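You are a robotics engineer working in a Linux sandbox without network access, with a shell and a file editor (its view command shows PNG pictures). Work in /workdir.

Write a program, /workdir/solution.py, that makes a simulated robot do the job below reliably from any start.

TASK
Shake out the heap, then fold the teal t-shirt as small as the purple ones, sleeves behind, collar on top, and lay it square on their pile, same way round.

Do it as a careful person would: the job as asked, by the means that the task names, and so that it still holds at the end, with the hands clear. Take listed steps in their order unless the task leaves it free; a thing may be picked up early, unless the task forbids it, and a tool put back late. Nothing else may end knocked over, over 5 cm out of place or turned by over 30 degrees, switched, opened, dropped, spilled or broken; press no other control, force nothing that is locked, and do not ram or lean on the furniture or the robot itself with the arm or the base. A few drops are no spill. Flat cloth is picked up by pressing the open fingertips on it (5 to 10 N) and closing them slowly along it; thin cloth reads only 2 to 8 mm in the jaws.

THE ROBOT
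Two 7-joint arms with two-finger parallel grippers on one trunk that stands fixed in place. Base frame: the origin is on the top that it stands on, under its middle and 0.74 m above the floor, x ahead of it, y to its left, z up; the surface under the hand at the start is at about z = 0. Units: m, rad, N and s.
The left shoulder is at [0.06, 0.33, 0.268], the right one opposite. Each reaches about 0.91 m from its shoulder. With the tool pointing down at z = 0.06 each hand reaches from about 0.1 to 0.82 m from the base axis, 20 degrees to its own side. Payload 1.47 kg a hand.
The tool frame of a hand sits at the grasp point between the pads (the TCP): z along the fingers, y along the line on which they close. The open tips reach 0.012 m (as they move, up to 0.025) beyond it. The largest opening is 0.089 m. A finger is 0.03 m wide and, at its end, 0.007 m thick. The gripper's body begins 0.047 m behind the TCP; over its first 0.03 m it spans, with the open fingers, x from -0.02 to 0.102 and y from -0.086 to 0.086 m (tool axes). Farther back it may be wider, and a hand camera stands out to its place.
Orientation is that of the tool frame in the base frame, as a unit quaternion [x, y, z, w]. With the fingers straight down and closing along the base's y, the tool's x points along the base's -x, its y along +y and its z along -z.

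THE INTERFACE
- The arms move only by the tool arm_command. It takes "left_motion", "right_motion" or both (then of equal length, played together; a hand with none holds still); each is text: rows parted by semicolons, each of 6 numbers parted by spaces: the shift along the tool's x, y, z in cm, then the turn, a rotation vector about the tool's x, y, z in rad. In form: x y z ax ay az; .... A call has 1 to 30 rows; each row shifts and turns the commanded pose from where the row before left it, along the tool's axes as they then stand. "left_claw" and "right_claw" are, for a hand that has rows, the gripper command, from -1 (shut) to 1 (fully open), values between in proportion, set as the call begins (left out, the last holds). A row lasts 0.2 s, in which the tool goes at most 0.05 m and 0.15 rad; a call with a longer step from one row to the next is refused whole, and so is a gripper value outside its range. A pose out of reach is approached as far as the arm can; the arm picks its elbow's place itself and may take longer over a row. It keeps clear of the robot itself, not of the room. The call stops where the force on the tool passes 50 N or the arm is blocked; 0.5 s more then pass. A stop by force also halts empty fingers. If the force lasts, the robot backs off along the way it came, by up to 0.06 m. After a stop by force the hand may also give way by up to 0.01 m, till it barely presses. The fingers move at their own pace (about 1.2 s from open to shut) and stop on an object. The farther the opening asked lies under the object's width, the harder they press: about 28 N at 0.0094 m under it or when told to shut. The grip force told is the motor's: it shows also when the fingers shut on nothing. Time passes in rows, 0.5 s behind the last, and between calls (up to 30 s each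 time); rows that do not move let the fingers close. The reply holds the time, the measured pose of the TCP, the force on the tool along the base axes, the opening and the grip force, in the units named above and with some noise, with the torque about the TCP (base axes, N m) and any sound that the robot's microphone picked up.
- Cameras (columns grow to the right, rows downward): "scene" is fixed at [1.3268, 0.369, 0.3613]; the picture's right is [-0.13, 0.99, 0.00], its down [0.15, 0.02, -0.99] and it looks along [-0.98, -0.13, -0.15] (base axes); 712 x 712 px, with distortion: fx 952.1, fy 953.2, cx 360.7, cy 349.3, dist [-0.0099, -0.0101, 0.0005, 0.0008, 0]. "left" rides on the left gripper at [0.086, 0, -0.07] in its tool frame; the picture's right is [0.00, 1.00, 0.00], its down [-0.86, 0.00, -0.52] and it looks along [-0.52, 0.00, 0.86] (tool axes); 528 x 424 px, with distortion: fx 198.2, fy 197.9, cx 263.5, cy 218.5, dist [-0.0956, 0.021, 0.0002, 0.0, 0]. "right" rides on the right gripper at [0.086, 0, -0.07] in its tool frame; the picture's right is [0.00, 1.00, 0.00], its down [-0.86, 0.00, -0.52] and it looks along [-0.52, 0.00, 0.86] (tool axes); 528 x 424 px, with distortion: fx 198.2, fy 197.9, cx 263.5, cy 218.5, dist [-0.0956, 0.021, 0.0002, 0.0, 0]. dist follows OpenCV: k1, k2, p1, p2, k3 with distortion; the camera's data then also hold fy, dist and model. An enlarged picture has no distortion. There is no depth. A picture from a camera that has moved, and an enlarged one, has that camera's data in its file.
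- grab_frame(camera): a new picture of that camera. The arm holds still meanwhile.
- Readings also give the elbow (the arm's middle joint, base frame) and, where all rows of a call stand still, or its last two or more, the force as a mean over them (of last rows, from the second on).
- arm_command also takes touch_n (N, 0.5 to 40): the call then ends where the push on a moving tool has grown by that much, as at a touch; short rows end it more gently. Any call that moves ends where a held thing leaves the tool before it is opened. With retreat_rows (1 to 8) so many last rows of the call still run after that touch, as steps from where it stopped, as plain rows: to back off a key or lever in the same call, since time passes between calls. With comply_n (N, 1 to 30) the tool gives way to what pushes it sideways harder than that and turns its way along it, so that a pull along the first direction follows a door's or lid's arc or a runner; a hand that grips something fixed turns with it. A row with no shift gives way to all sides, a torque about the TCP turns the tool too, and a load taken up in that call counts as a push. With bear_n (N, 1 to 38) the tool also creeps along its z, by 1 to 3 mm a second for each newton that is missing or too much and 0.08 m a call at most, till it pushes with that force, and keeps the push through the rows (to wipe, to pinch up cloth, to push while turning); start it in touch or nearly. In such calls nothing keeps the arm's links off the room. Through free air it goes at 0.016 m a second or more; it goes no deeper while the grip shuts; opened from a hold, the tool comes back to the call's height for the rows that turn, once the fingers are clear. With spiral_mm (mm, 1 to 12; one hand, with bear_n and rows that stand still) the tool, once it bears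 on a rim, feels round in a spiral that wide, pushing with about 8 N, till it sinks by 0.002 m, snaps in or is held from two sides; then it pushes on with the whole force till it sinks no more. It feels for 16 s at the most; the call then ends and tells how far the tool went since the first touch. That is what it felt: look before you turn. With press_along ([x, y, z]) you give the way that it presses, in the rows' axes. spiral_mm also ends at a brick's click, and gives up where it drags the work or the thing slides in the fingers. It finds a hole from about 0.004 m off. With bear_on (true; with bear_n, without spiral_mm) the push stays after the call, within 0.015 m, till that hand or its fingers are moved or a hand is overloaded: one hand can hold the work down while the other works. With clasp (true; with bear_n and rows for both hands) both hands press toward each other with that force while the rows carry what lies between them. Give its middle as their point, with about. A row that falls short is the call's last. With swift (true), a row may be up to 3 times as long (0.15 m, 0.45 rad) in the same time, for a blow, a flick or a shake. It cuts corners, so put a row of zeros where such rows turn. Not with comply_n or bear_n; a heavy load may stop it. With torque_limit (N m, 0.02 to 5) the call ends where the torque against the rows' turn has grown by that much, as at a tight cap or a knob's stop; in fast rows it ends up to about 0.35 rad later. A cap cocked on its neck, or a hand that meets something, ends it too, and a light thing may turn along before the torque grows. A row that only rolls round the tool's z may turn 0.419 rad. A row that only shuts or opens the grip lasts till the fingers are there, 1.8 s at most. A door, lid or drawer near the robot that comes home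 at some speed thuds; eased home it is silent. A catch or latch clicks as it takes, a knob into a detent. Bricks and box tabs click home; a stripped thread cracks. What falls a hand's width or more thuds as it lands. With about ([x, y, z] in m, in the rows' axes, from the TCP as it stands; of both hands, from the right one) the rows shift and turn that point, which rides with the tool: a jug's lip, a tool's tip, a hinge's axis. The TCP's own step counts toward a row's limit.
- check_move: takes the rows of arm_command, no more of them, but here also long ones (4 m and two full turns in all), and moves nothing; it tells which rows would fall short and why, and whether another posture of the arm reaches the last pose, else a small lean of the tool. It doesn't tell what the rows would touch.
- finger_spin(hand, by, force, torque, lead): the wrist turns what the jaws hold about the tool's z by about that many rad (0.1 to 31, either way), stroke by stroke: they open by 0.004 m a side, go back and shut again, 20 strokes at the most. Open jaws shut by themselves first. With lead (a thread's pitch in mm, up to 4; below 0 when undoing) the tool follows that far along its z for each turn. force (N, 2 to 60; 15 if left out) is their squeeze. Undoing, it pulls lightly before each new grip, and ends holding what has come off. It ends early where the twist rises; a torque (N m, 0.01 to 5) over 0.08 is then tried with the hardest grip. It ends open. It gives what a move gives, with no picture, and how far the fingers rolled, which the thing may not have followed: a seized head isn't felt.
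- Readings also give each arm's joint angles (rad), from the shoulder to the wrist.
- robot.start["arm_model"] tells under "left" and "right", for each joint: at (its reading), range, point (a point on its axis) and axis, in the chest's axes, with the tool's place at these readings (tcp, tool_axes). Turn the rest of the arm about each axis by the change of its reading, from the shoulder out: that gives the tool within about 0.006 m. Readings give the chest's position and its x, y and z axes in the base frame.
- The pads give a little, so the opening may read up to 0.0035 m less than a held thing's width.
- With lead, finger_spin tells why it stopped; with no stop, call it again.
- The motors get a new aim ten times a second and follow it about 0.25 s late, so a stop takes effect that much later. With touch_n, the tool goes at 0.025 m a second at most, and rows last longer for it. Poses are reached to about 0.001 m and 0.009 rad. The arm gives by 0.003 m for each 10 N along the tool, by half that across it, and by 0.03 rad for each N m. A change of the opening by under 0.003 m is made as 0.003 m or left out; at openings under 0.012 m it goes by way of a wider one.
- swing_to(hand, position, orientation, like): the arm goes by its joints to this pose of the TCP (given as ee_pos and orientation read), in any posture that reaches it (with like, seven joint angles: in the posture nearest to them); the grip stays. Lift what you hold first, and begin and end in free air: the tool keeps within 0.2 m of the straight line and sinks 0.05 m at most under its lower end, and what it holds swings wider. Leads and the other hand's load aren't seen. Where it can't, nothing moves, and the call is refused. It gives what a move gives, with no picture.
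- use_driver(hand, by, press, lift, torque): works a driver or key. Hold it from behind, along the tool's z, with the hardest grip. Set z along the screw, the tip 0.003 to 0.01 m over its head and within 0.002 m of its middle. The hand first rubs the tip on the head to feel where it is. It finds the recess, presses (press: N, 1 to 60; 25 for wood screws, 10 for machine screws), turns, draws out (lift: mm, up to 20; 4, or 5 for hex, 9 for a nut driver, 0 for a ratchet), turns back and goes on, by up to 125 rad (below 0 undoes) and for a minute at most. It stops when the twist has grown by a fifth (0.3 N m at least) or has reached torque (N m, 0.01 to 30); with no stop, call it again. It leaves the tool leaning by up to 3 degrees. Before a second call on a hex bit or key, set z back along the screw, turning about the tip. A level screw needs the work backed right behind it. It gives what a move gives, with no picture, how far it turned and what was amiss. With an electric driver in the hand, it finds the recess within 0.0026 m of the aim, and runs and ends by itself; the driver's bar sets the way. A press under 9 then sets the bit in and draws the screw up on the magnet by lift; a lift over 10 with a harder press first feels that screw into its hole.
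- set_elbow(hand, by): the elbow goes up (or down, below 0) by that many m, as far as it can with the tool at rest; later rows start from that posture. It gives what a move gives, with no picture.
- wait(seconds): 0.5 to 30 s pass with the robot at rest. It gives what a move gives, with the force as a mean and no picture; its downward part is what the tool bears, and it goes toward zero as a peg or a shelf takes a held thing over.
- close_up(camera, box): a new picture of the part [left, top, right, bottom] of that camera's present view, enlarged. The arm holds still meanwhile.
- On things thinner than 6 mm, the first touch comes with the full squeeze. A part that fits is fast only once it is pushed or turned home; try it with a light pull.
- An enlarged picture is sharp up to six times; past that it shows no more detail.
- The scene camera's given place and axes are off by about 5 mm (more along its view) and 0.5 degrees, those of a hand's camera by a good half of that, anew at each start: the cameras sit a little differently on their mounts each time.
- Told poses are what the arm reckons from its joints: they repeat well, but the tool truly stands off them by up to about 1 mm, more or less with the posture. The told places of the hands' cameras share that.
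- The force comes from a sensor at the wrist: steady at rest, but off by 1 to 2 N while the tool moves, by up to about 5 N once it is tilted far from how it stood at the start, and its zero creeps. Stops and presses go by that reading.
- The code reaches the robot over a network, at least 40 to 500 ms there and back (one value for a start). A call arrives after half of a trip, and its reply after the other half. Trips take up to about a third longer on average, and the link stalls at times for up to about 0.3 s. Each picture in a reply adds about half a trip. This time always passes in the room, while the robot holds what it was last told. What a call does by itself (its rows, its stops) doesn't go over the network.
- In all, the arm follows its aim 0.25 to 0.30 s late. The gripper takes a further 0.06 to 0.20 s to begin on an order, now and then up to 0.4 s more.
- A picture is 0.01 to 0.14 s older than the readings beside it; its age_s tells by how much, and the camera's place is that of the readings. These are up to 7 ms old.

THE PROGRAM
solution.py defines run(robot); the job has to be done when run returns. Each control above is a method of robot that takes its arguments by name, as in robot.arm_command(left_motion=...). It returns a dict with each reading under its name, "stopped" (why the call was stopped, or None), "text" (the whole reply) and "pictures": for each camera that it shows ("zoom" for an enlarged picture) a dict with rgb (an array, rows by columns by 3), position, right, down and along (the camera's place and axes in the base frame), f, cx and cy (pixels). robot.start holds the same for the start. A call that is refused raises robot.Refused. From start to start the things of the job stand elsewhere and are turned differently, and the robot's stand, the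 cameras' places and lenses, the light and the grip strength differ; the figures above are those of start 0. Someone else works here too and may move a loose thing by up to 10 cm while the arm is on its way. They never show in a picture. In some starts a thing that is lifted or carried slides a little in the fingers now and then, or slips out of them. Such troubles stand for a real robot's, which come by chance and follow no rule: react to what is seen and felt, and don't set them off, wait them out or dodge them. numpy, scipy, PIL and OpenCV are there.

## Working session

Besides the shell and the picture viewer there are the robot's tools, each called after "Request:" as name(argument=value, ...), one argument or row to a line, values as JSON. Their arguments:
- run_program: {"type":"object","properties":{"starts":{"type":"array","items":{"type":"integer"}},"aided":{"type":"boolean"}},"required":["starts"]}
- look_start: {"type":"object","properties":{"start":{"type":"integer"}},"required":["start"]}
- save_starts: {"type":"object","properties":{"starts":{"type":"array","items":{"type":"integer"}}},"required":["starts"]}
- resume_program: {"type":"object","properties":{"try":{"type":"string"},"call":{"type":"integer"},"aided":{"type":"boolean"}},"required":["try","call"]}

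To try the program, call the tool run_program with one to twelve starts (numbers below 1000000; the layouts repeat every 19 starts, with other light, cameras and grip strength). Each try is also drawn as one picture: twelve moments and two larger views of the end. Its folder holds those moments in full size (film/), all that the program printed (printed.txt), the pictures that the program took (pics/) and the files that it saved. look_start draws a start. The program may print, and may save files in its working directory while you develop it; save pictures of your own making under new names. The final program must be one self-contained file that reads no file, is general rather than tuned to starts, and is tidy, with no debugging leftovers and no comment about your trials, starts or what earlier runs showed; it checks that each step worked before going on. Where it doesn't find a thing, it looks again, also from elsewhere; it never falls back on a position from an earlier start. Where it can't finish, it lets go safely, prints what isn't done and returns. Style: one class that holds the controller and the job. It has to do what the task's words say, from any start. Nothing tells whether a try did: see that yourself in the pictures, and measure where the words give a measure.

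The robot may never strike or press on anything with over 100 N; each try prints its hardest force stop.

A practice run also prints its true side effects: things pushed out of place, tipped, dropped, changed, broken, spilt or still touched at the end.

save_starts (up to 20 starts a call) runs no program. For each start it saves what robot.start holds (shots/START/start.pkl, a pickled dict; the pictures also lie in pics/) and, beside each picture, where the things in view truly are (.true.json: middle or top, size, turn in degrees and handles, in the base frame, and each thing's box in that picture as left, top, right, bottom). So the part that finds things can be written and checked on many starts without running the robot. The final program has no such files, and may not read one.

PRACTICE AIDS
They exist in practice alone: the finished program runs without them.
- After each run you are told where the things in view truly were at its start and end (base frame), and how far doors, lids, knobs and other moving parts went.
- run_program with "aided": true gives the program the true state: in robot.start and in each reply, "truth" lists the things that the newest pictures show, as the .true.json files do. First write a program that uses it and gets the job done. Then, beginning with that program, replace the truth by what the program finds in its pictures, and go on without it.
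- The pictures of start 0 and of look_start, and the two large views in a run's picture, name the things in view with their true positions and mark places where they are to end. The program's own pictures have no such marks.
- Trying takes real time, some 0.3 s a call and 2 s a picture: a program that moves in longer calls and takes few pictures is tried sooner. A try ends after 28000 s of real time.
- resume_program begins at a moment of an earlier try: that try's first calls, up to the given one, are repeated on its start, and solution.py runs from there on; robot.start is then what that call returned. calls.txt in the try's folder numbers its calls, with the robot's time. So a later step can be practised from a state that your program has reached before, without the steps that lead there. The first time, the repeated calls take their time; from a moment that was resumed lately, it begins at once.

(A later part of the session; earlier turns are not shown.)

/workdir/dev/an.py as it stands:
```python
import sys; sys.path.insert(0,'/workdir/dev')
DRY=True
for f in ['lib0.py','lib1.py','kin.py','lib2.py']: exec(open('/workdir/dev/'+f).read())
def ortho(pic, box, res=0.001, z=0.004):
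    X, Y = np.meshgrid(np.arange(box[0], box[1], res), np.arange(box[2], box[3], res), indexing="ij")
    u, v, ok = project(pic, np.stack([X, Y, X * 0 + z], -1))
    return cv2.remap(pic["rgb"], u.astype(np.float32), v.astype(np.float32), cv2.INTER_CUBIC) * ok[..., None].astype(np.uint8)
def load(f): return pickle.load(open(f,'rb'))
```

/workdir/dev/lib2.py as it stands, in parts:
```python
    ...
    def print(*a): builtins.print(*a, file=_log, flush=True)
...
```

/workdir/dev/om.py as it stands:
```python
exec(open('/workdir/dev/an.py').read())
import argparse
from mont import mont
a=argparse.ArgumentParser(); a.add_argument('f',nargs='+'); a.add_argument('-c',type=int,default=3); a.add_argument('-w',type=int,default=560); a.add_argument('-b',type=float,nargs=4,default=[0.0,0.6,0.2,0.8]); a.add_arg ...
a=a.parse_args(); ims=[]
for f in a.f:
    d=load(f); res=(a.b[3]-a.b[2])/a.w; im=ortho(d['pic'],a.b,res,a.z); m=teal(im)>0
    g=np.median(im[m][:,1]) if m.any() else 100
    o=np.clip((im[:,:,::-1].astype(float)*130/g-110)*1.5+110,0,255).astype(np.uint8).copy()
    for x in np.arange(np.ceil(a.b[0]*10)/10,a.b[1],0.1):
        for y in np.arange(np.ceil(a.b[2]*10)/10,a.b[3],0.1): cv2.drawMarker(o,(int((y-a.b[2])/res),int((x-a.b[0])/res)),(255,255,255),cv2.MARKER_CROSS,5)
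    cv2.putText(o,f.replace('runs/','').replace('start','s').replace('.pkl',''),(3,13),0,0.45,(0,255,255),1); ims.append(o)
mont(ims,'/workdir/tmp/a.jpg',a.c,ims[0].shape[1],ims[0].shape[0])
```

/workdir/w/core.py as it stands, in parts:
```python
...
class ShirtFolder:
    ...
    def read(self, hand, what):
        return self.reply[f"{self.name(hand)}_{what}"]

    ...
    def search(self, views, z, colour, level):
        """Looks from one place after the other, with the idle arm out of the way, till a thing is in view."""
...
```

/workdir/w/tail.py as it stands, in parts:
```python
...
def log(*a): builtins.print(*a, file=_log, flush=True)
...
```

View /workdir/tmp/a.jpg

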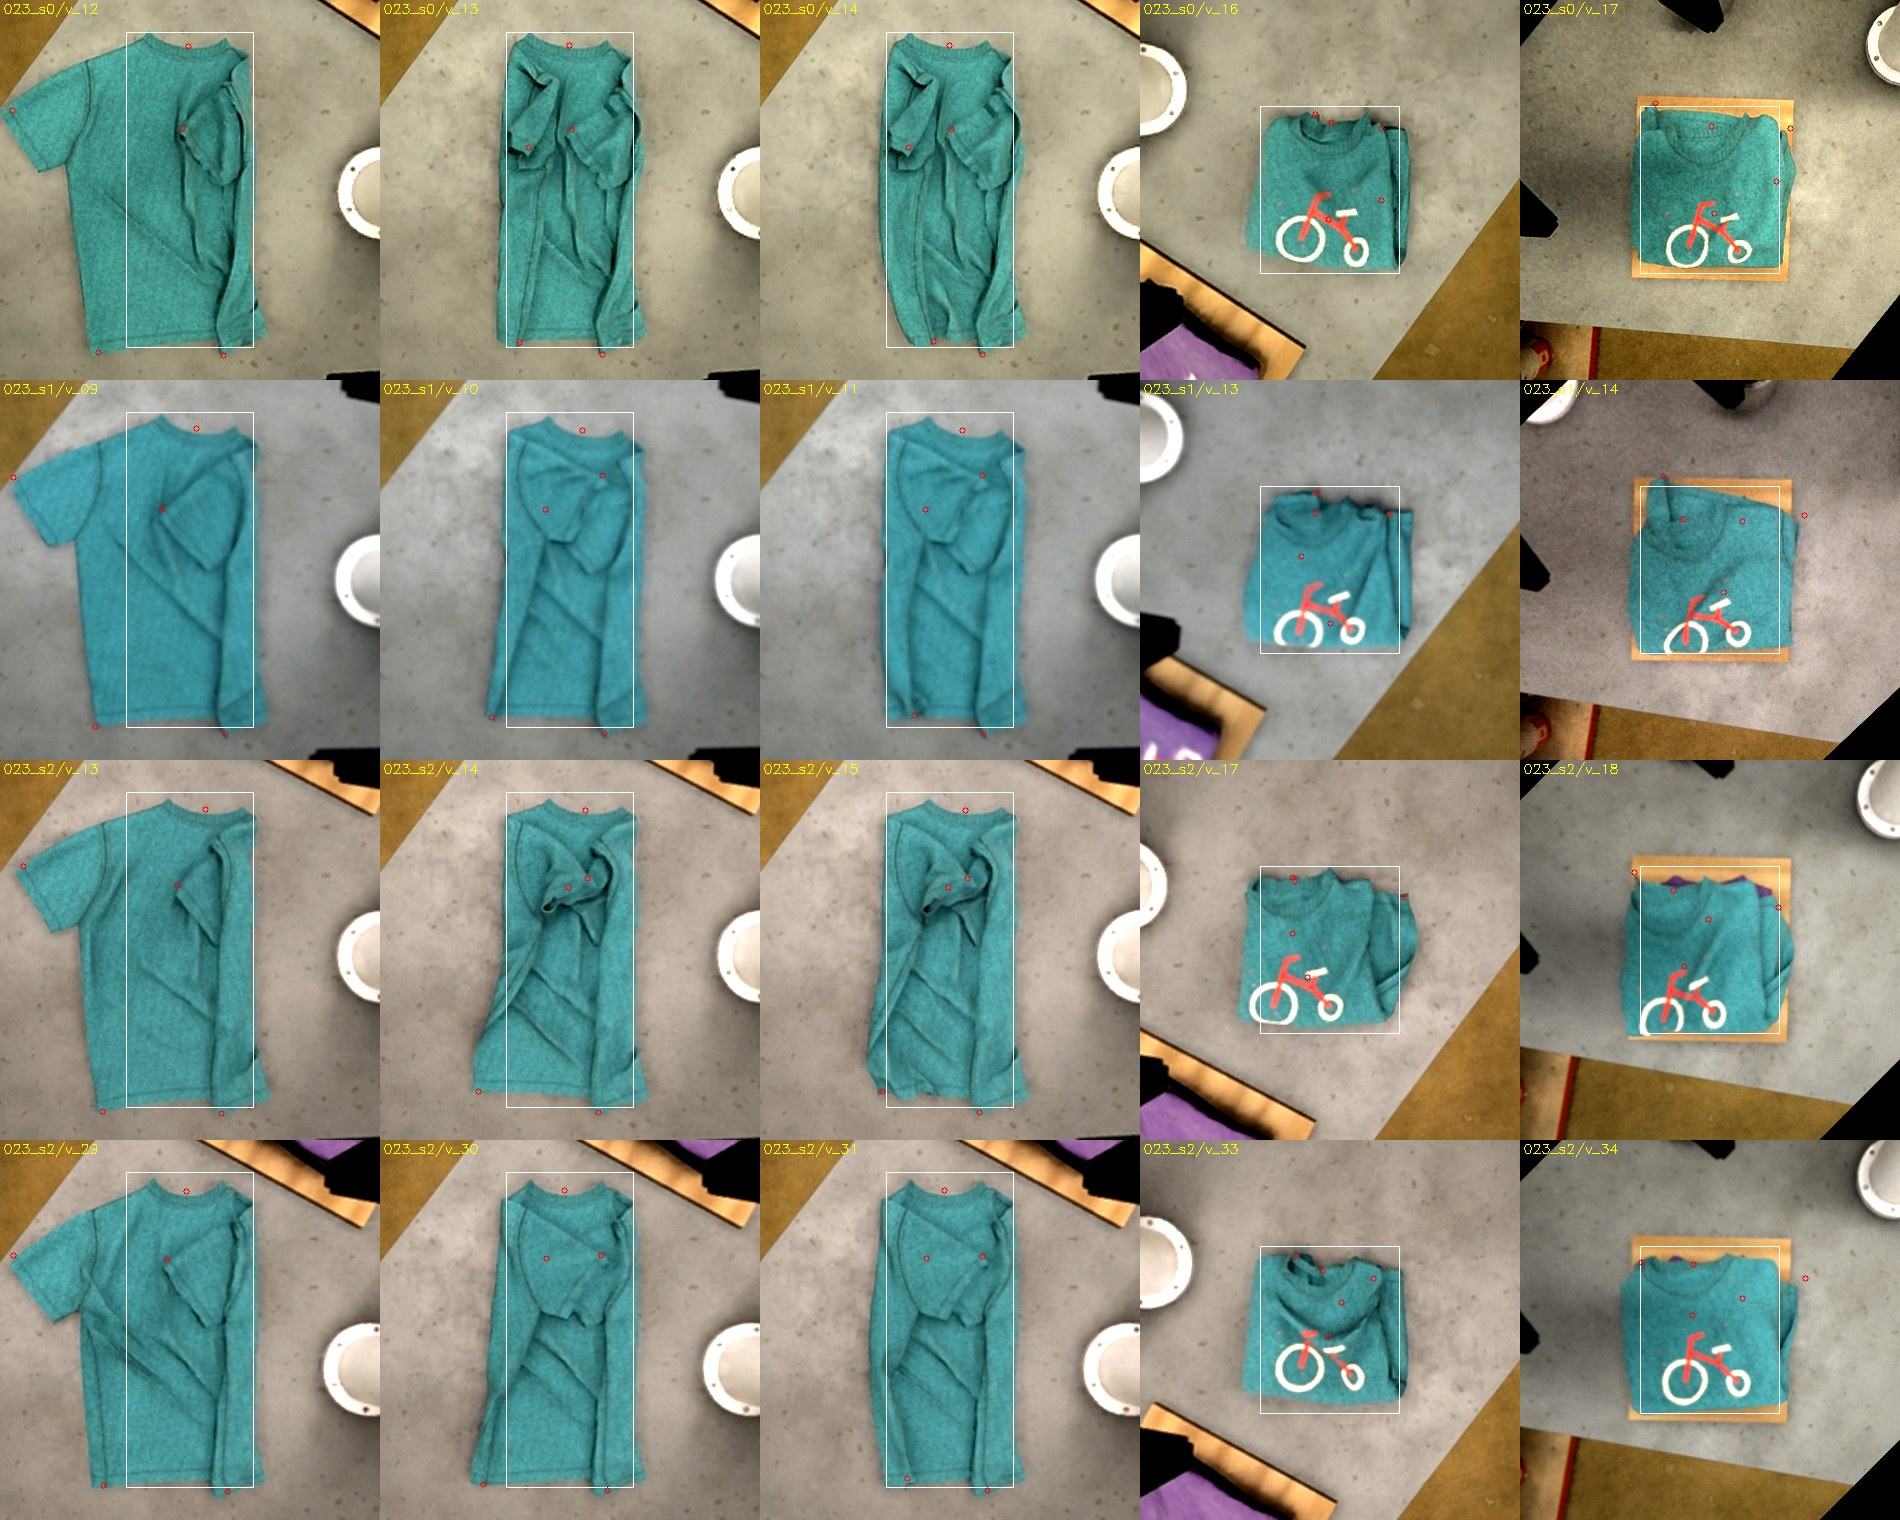

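```bash
cd /workdir && sed -n '/> take_off_pile/,/> recover/p' runs/023_start0/log.txt | head -24 | cut -c1-150; sed -n '/> take_off_pile/,/> recover/p' runs/023_start2/log.txt | head -24 | cut -c1-150; grep -h -A24 "> take_off_pile" runs/023_start*/log.txt | grep -o "w=0.00[0-9]*" | sort | uniq -c; python3 tmp/seq.py 023 4 8
```

```text
> take_off_pile [] 
  #223 t=413.1/2694 swi l p=[0.252 0.749 0.35 ] F=[ 0.   0.  -0.2] w=0.0888 e=[0.07 0.37 0.56] q=[-0.7 -0.1 -0.4  1.8 -0.   1.4 -0. ]
  #224 t=414.5/2695 swi r p=[0.315 0.047 0.34 ] F=[ 0.8 -0.3 -0.3] w=0.0888 e=[ 0.04 -0.34  0.57] q=[ 0.8 -0.3  0.2  2.   0.1  1.1 -0. ]
  #225 PIC v_19 right {'own_corners': [[0.209, -0.038, 0.062], [0.226, 0.15, 0.031], [0.301, 0.136, 0.064], [0.352, 0.056, 0.056]], 'neck': [0.233, 0.
> pinch [{1:[(0.314,0.046,0.109 y0 l0@0) (0.000,1.000)]}] 
  #226 t=416.6/2699 swi r p=[0.314 0.047 0.209] F=[ 0.8 -0.4  0.1] w=0.0888 e=[ 0.08 -0.29  0.56] q=[ 0.9 -0.   0.1  2.1  0.   1.   1. ]
  #227 t=418.0/2700 arm r p=[0.313 0.046 0.109] F=[ 0.7  0.3 -0.2] w=0.0360 e=[ 0.11 -0.26  0.55] q=[ 0.9  0.1  0.1  2.3 -0.   0.8  1. ]
  #228 t=419.2/2704 arm r p=[0.314 0.046 0.101] F=[0.8 0.3 0.1] w=0.0357 e=[ 0.12 -0.26  0.55] q=[ 0.9  0.1  0.1  2.3 -0.   0.7  1. ]
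  #229 t=420.9/2715 arm r p=[0.314 0.064 0.097] F=[0.6 0.2 0. ] w=0.0000 e=[ 0.12 -0.24  0.55] q=[ 0.9  0.2  0.1  2.2 -0.   0.7  1. ]
  #230 t=422.3/2727 arm r p=[0.314 0.064 0.097] F=[ 0.8  0.  -0.1] w=0.0360 e=[ 0.12 -0.24  0.55] q=[ 0.9  0.2  0.1  2.2 -0.   0.7  1. ]
  #231 t=423.3/2736 arm r p=[0.313 0.063 0.158] F=[ 0.6 -0.2 -0.4] w=0.0360 e=[ 0.1  -0.27  0.56] q=[ 0.9  0.1  0.1  2.2 -0.   0.9  1. ]
  #232 t=424.7/2739 arm r p=[0.315 0.058 0.109] F=[ 0.3 -0.1 -0.4] w=0.0360 e=[ 0.12 -0.25  0.55] q=[ 0.9  0.2  0.1  2.2 -0.   0.8  1. ]
  #233 t=425.9/2745 arm r p=[0.314 0.058 0.1  ] F=[ 0.8 -0.4  0.2] w=0.0360 e=[ 0.12 -0.25  0.55] q=[ 0.9  0.2  0.1  2.2 -0.   0.7  1. ]
  #234 t=427.5/2757 arm r p=[0.314 0.075 0.095] F=[ 0.6 -0.3 -0.2] w=0.0000 e=[ 0.13 -0.24  0.54] q=[ 0.9  0.2  0.1  2.2 -0.1  0.7  1.1]
  #235 t=428.9/2773 arm r p=[0.314 0.075 0.095] F=[ 0.7 -0.4 -0.3] w=0.0360 e=[ 0.13 -0.24  0.54] q=[ 0.9  0.2  0.1  2.2 -0.1  0.7  1.1]
  #236 t=430.0/2783 arm r p=[0.314 0.075 0.159] F=[ 0.8  0.2 -0.2] w=0.0360 e=[ 0.11 -0.26  0.55] q=[ 0.9  0.1  0.2  2.1 -0.   0.9  1. ]
  #237 t=431.4/2791 arm r p=[0.314 0.071 0.108] F=[ 0.7 -0.2 -0.1] w=0.0360 e=[ 0.12 -0.25  0.55] q=[ 0.9  0.2  0.2  2.2 -0.   0.8  1. ]
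  #238 t=432.6/2799 arm r p=[0.314 0.07  0.099] F=[ 0.3 -0.1 -0.2] w=0.0360 e=[ 0.13 -0.24  0.54] q=[ 0.9  0.2  0.2  2.2 -0.   0.7  1. ]
  #239 t=434.2/2814 arm r p=[0.314 0.089 0.095] F=[ 0.3 -0.2  0.1] w=0.0000 e=[ 0.13 -0.23  0.54] q=[ 0.9  0.3  0.2  2.1 -0.   0.8  1.1]
  #240 t=435.6/2827 arm r p=[0.314 0.089 0.095] F=[ 0.5 -0.3  0. ] w=0.0360 e=[ 0.13 -0.23  0.54] q=[ 0.9  0.3  0.2  2.1 -0.   0.8  1.1]
! pinch failed: the fingers did not catch the cloth
! take_off_pile failed: the fingers did not catch the cloth
> recover [] 
> take_off_pile [] 
> take_off_pile [] 
  #236 t=494.9/3098 swi l p=[0.249 0.75  0.35 ] F=[-0.1 -0.3  0. ] w=0.0884 e=[0.07 0.37 0.56] q=[-0.7 -0.1 -0.4  1.8 -0.   1.4 -0. ]
  #237 t=496.9/3099 swi r p=[0.351 0.082 0.34 ] F=[ 0.  -0.1 -0.2] w=0.0888 e=[ 0.07 -0.3   0.56] q=[ 0.5 -0.1  0.4  1.9  0.   1.1 -0. ]
  #238 PIC v_20 right {'own_corners': [[0.267, -0.034, 0.044], [0.28, 0.168, 0.025], [0.312, 0.077, 0.063], [0.381, 0.055, 0.055]], 'neck': [0.281, 0.
> pinch [{1:[(0.350,0.082,0.109 y0 l0@0) (0.000,1.000)]}] 
  #239 t=500.2/3102 swi r p=[0.35  0.082 0.209] F=[0.2 0.2 0. ] w=0.0888 e=[ 0.11 -0.26  0.55] q=[ 0.9  0.1  0.1  1.9 -0.   1.1  1. ]
  #240 t=501.8/3106 arm r p=[0.351 0.082 0.109] F=[0.2 0.  0.1] w=0.0356 e=[ 0.14 -0.23  0.54] q=[ 0.9  0.3  0.1  2.1 -0.   0.8  1. ]
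  #241 t=503.2/3116 arm r p=[0.35  0.082 0.1  ] F=[ 0.3 -0.1  0.1] w=0.0356 e=[ 0.14 -0.23  0.53] q=[ 0.9  0.3  0.1  2.1 -0.   0.8  1. ]
  #242 t=504.9/3136 arm r p=[0.35  0.099 0.096] F=[ 0.2 -0.1  0.3] w=0.0016 e=[ 0.15 -0.21  0.53] q=[ 0.9  0.3  0.1  2.  -0.   0.8  1. ]
  #243 t=507.3/3172 arm r p=[0.35  0.082 0.449] F=[ 0.5  0.3 -1.3] w=0.0012 e=[ 0.11 -0.26  0.55] q=[ 0.9  0.1  0.1  1.3 -0.   1.7  1. ]
> trail [1] 
  #244 t=509.7/3196 arm r p=[0.42 0.3  0.56] F=[ 1.8  0.2 -0.5] w=0.0000 e=[ 0.13 -0.22  0.54] q=[ 0.9  0.3  0.2  1.3 -0.1  0.5  0.3]
  STOPPED stopped in row 7 (right hand): the held thing left the tool; the commanded pose is now the measured one
! trail failed: stopped in row 7 (right hand): the held thing left the tool; the commanded pose is now the measured one
! take_off_pile failed: stopped in row 7 (right hand): the held thing left the tool; the commanded pose is now the measured one
> recover [] 
    126 w=0.0000
      1 w=0.0003
      1 w=0.0012
      1 w=0.0016
023_s3/v_15 (0.215+0.203j) = flaws [[ 0.006 -0.019  0.026  0.005] [-0.013  0.031] [0.013 0.016 0.018 0.012] (0.007,0.005)]
023_s5/v_16 (0.212+0.199j) = flaws [[ 0.005 -0.008  0.021  0.02 ] [-0.003  0.042] [0.016 0.022 0.016 0.014] (0.011,-0.018)]
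023_s6/v_11 (0.211+0.204j) = flaws [[ 0.008 -0.028  0.018  0.016] [-0.02   0.033] [0.013 0.014 0.01  0.014] (0.018,0.013)]
023_s8/v_20 (0.205+0.202j) = flaws [[ 0.005 -0.01   0.019  0.001] [-0.005  0.02 ] [0.016 0.02  0.011 0.013] (0.015,0.006)]
```

View /workdir/tmp/a.jpg

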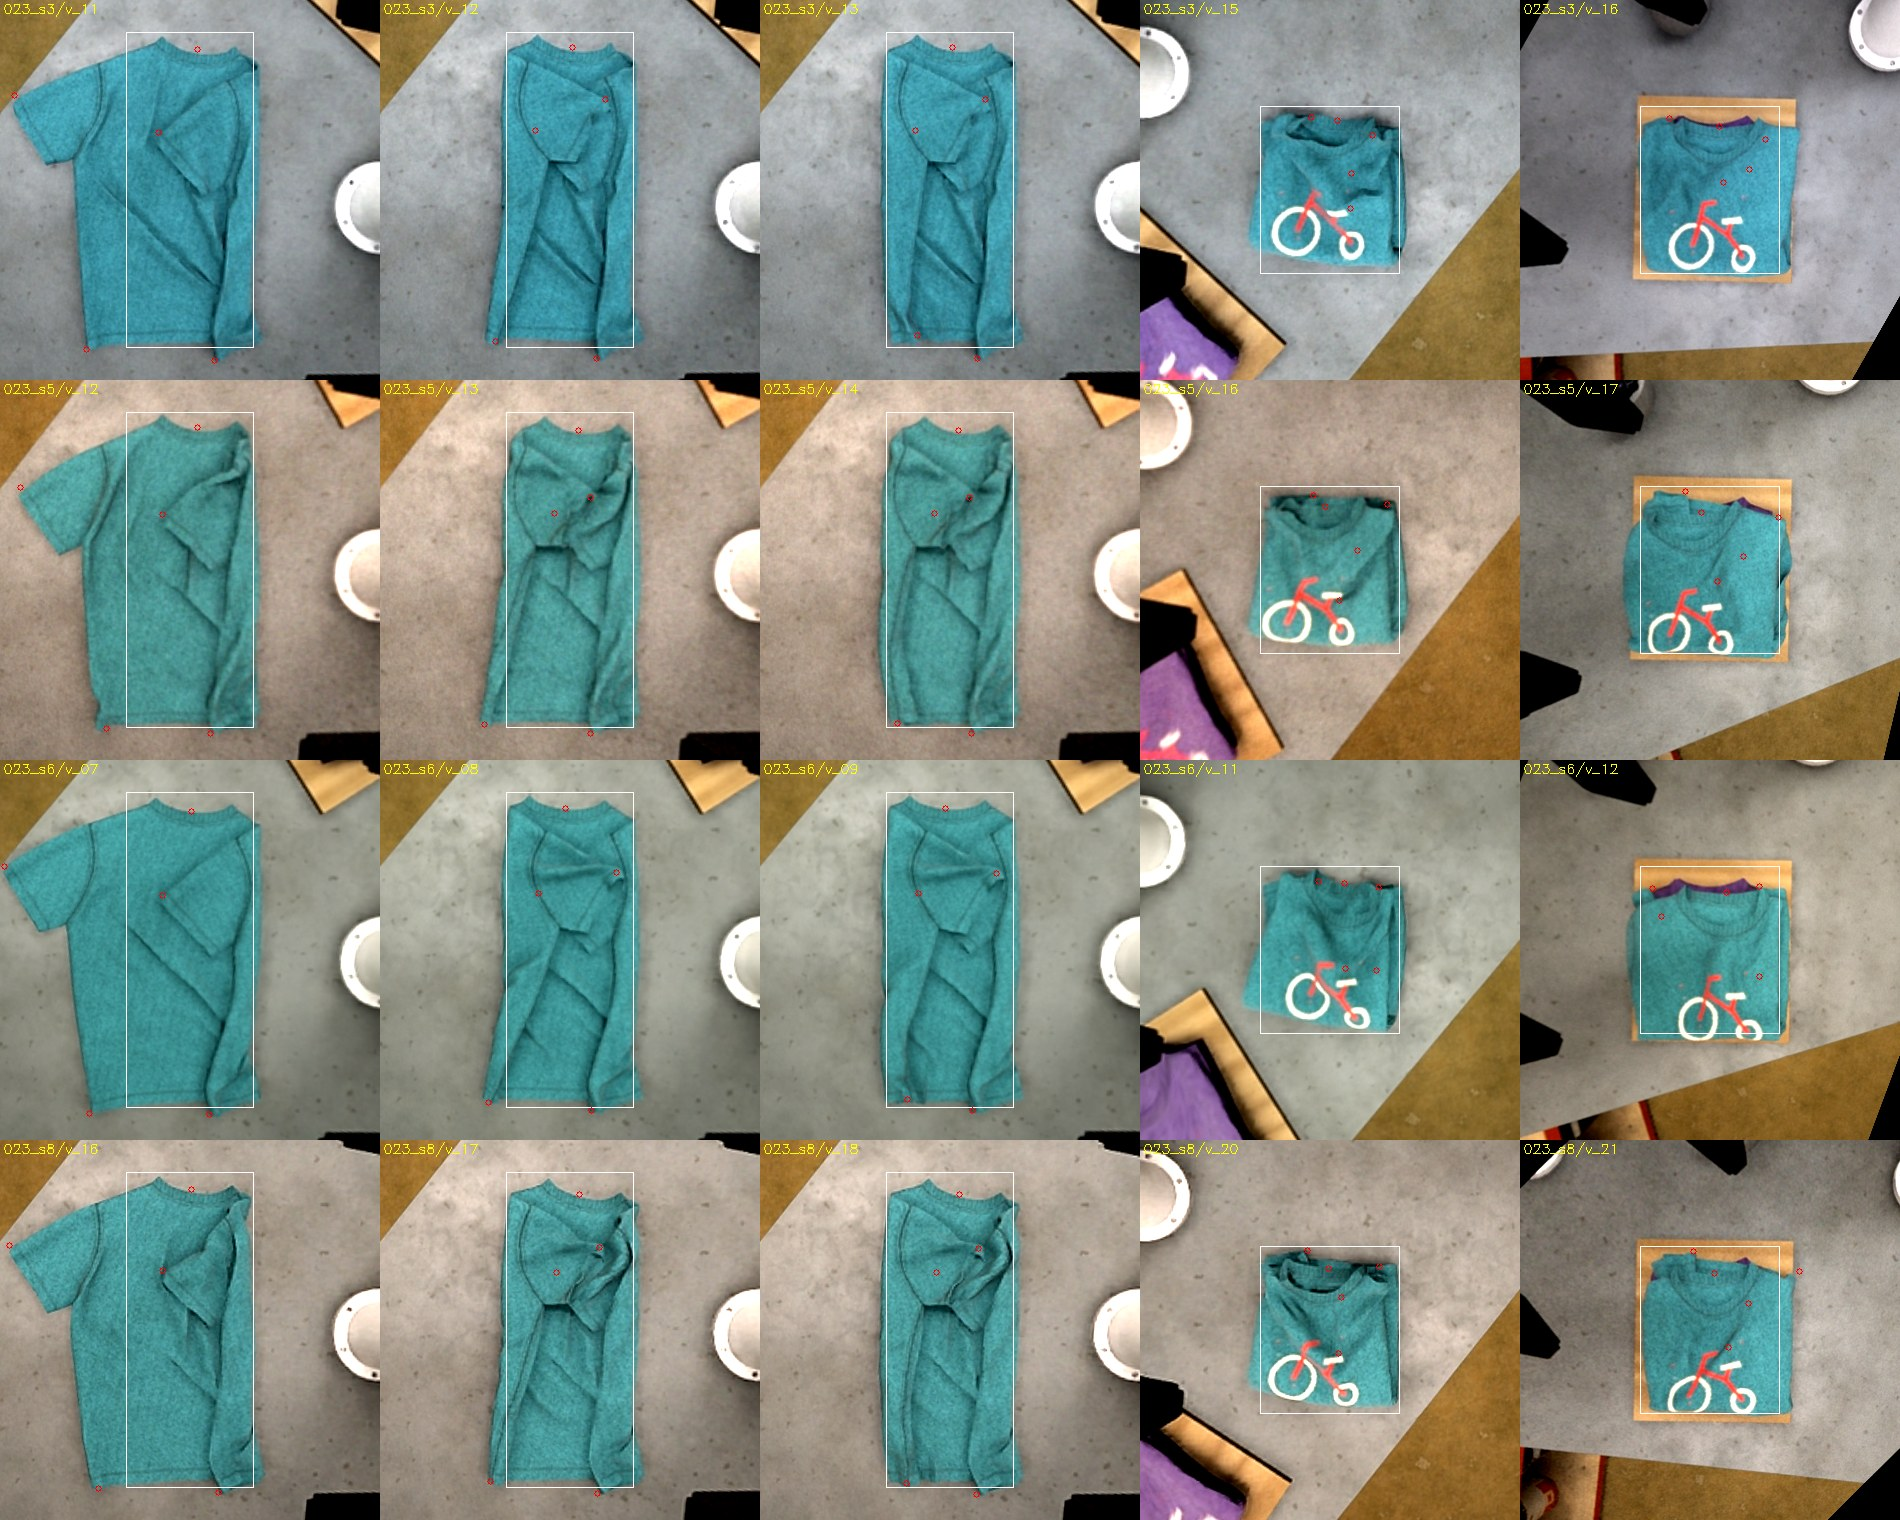

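```bash
cd /workdir && cat > tmp/s4.py <<'E'
import re,glob,sys
rows=[]
for d in sorted(sum([glob.glob('runs/%s_start*'%r) for r in sys.argv[1:]],[])):
    L=open(d+'/log.txt').read().split('\n')
    for i,l in enumerate(L):
        if l.startswith('> spread') and ('(0.170,0.255)' in l or 'side' in L[i-1]):
            res='?'; v=''
            for k in L[i+1:i+60]:
                if 'PIC' in k and not v: v=re.search(r'PIC (v_\d+)',k)[1]
                if k.startswith('= survey'): res='flat' if 'True' in k else 'ROLL'; break
                if k.startswith('! '): res='UNDER' if 'lie open' in k else 'err'; break
            c=[k for k in L[:i] if k.startswith('= fit_creased')][-1]
            pv=[re.search(r'PIC (v_\d+)',k)[1] for k in L[:i] if 'PIC' in k][-1]
            rows.append((res,float(re.search(r'\} (\S+)',l)[1]),d[5:].replace('start','s')+'/'+pv,re.search(r'th=\S+ n=\S+ off=\S+',c)[0],re.findall(r'G\((\S+ in\S+?)\)',l),re.findall(r' (y-?\d+) ',L[i+1])))
for r in sorted(rows): print(*r)
E
python3 tmp/s4.py 023; python3 tmp/s4.py 023 | awk '$1!="err"{print "runs/"$3".pkl"}' | sed 's/_s/_start/' > tmp/l.txt; python3 dev/om.py $(cat tmp/l.txt) -c 7 -w 270 -b 0.0 0.62 0.15 0.87
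```

```text
ROLL 0.298 023_s0/v_08 th=-152 n=1 off=0.112 ['(0.264,0.277) in93', '(0.505,0.490) in118'] ['y3', 'y28']
ROLL 0.298 023_s10/v_06 th=-150 n=-0 off=0.118 ['(0.282,0.284) in107', '(0.507,0.501) in120'] ['y17', 'y30']
ROLL 0.298 023_s11/v_17 th=-149 n=-0 off=0.112 ['(0.286,0.289) in98', '(0.505,0.523) in121'] ['y8', 'y31']
ROLL 0.298 023_s2/v_09 th=-152 n=1 off=0.112 ['(0.258,0.268) in99', '(0.490,0.480) in118'] ['y9', 'y28']
ROLL 0.298 023_s2/v_23 th=-35 n=-119 off=0.026 ['(0.365,0.353) in157', '(0.354,0.649) in-131'] ['y67', 'y-41']
ROLL 0.298 023_s4/v_08 th=-149 n=1 off=0.117 ['(0.273,0.281) in105', '(0.495,0.503) in121'] ['y15', 'y31']
ROLL 0.298 023_s4/v_18 th=-148 n=-0 off=0.099 ['(0.289,0.273) in108', '(0.487,0.502) in122'] ['y18', 'y32']
ROLL 0.298 023_s8/v_13 th=-152 n=1 off=0.115 ['(0.271,0.294) in106', '(0.493,0.500) in118'] ['y16', 'y28']
UNDER 0.298 023_s0/v_04 th=-156 n=5 off=0.091 ['(0.280,0.278) in113', '(0.494,0.423) in114'] ['y23', 'y24']
UNDER 0.298 023_s11/v_04 th=-148 n=-2 off=0.104 ['(0.286,0.287) in95', '(0.506,0.493) in122'] ['y5', 'y32']
UNDER 0.298 023_s11/v_13 th=-155 n=4 off=0.117 ['(0.282,0.280) in100', '(0.509,0.472) in115'] ['y10', 'y25']
UNDER 0.298 023_s13/v_05 th=-3 n=-147 off=0.019 ['(0.274,0.287) in104', '(0.357,0.614) in-160'] ['y14', 'y-70']
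UNDER 0.298 023_s2/v_05 th=-155 n=3 off=0.089 ['(0.273,0.280) in109', '(0.485,0.447) in115'] ['y19', 'y25']
UNDER 0.298 023_s3/v_05 th=-156 n=2 off=0.094 ['(0.277,0.279) in121', '(0.483,0.440) in114'] ['y31', 'y24']
UNDER 0.298 023_s4/v_04 th=-142 n=-5 off=0.087 ['(0.284,0.270) in86', '(0.483,0.518) in128'] ['y-4', 'y38']
UNDER 0.298 023_s5/v_05 th=-151 n=0 off=0.088 ['(0.266,0.265) in112', '(0.468,0.469) in119'] ['y22', 'y29']
err 0.298 023_s11/v_08 th=-151 n=2 off=0.119 ['(0.275,0.286) in102', '(0.502,0.496) in119'] ['y12', 'y29']
flat 0.298 023_s1/v_07 th=-143 n=-11 off=0.124 ['(0.339,0.250) in115', '(0.523,0.497) in127'] ['y25', 'y37']
flat 0.298 023_s13/v_09 th=-147 n=-1 off=0.109 ['(0.281,0.287) in108', '(0.499,0.516) in123'] ['y18', 'y33']
flat 0.298 023_s3/v_09 th=-145 n=-8 off=0.069 ['(0.278,0.281) in106', '(0.464,0.517) in125'] ['y16', 'y35']
flat 0.298 023_s5/v_09 th=-147 n=-2 off=0.095 ['(0.275,0.285) in103', '(0.485,0.507) in123'] ['y13', 'y33']
flat 0.298 023_s6/v_05 th=-142 n=-11 off=0.132 ['(0.333,0.248) in111', '(0.526,0.498) in128'] ['y21', 'y38']
flat 0.298 023_s9/v_07 th=-150 n=3 off=0.110 ['(0.290,0.277) in101', '(0.499,0.493) in120'] ['y11', 'y30']
```

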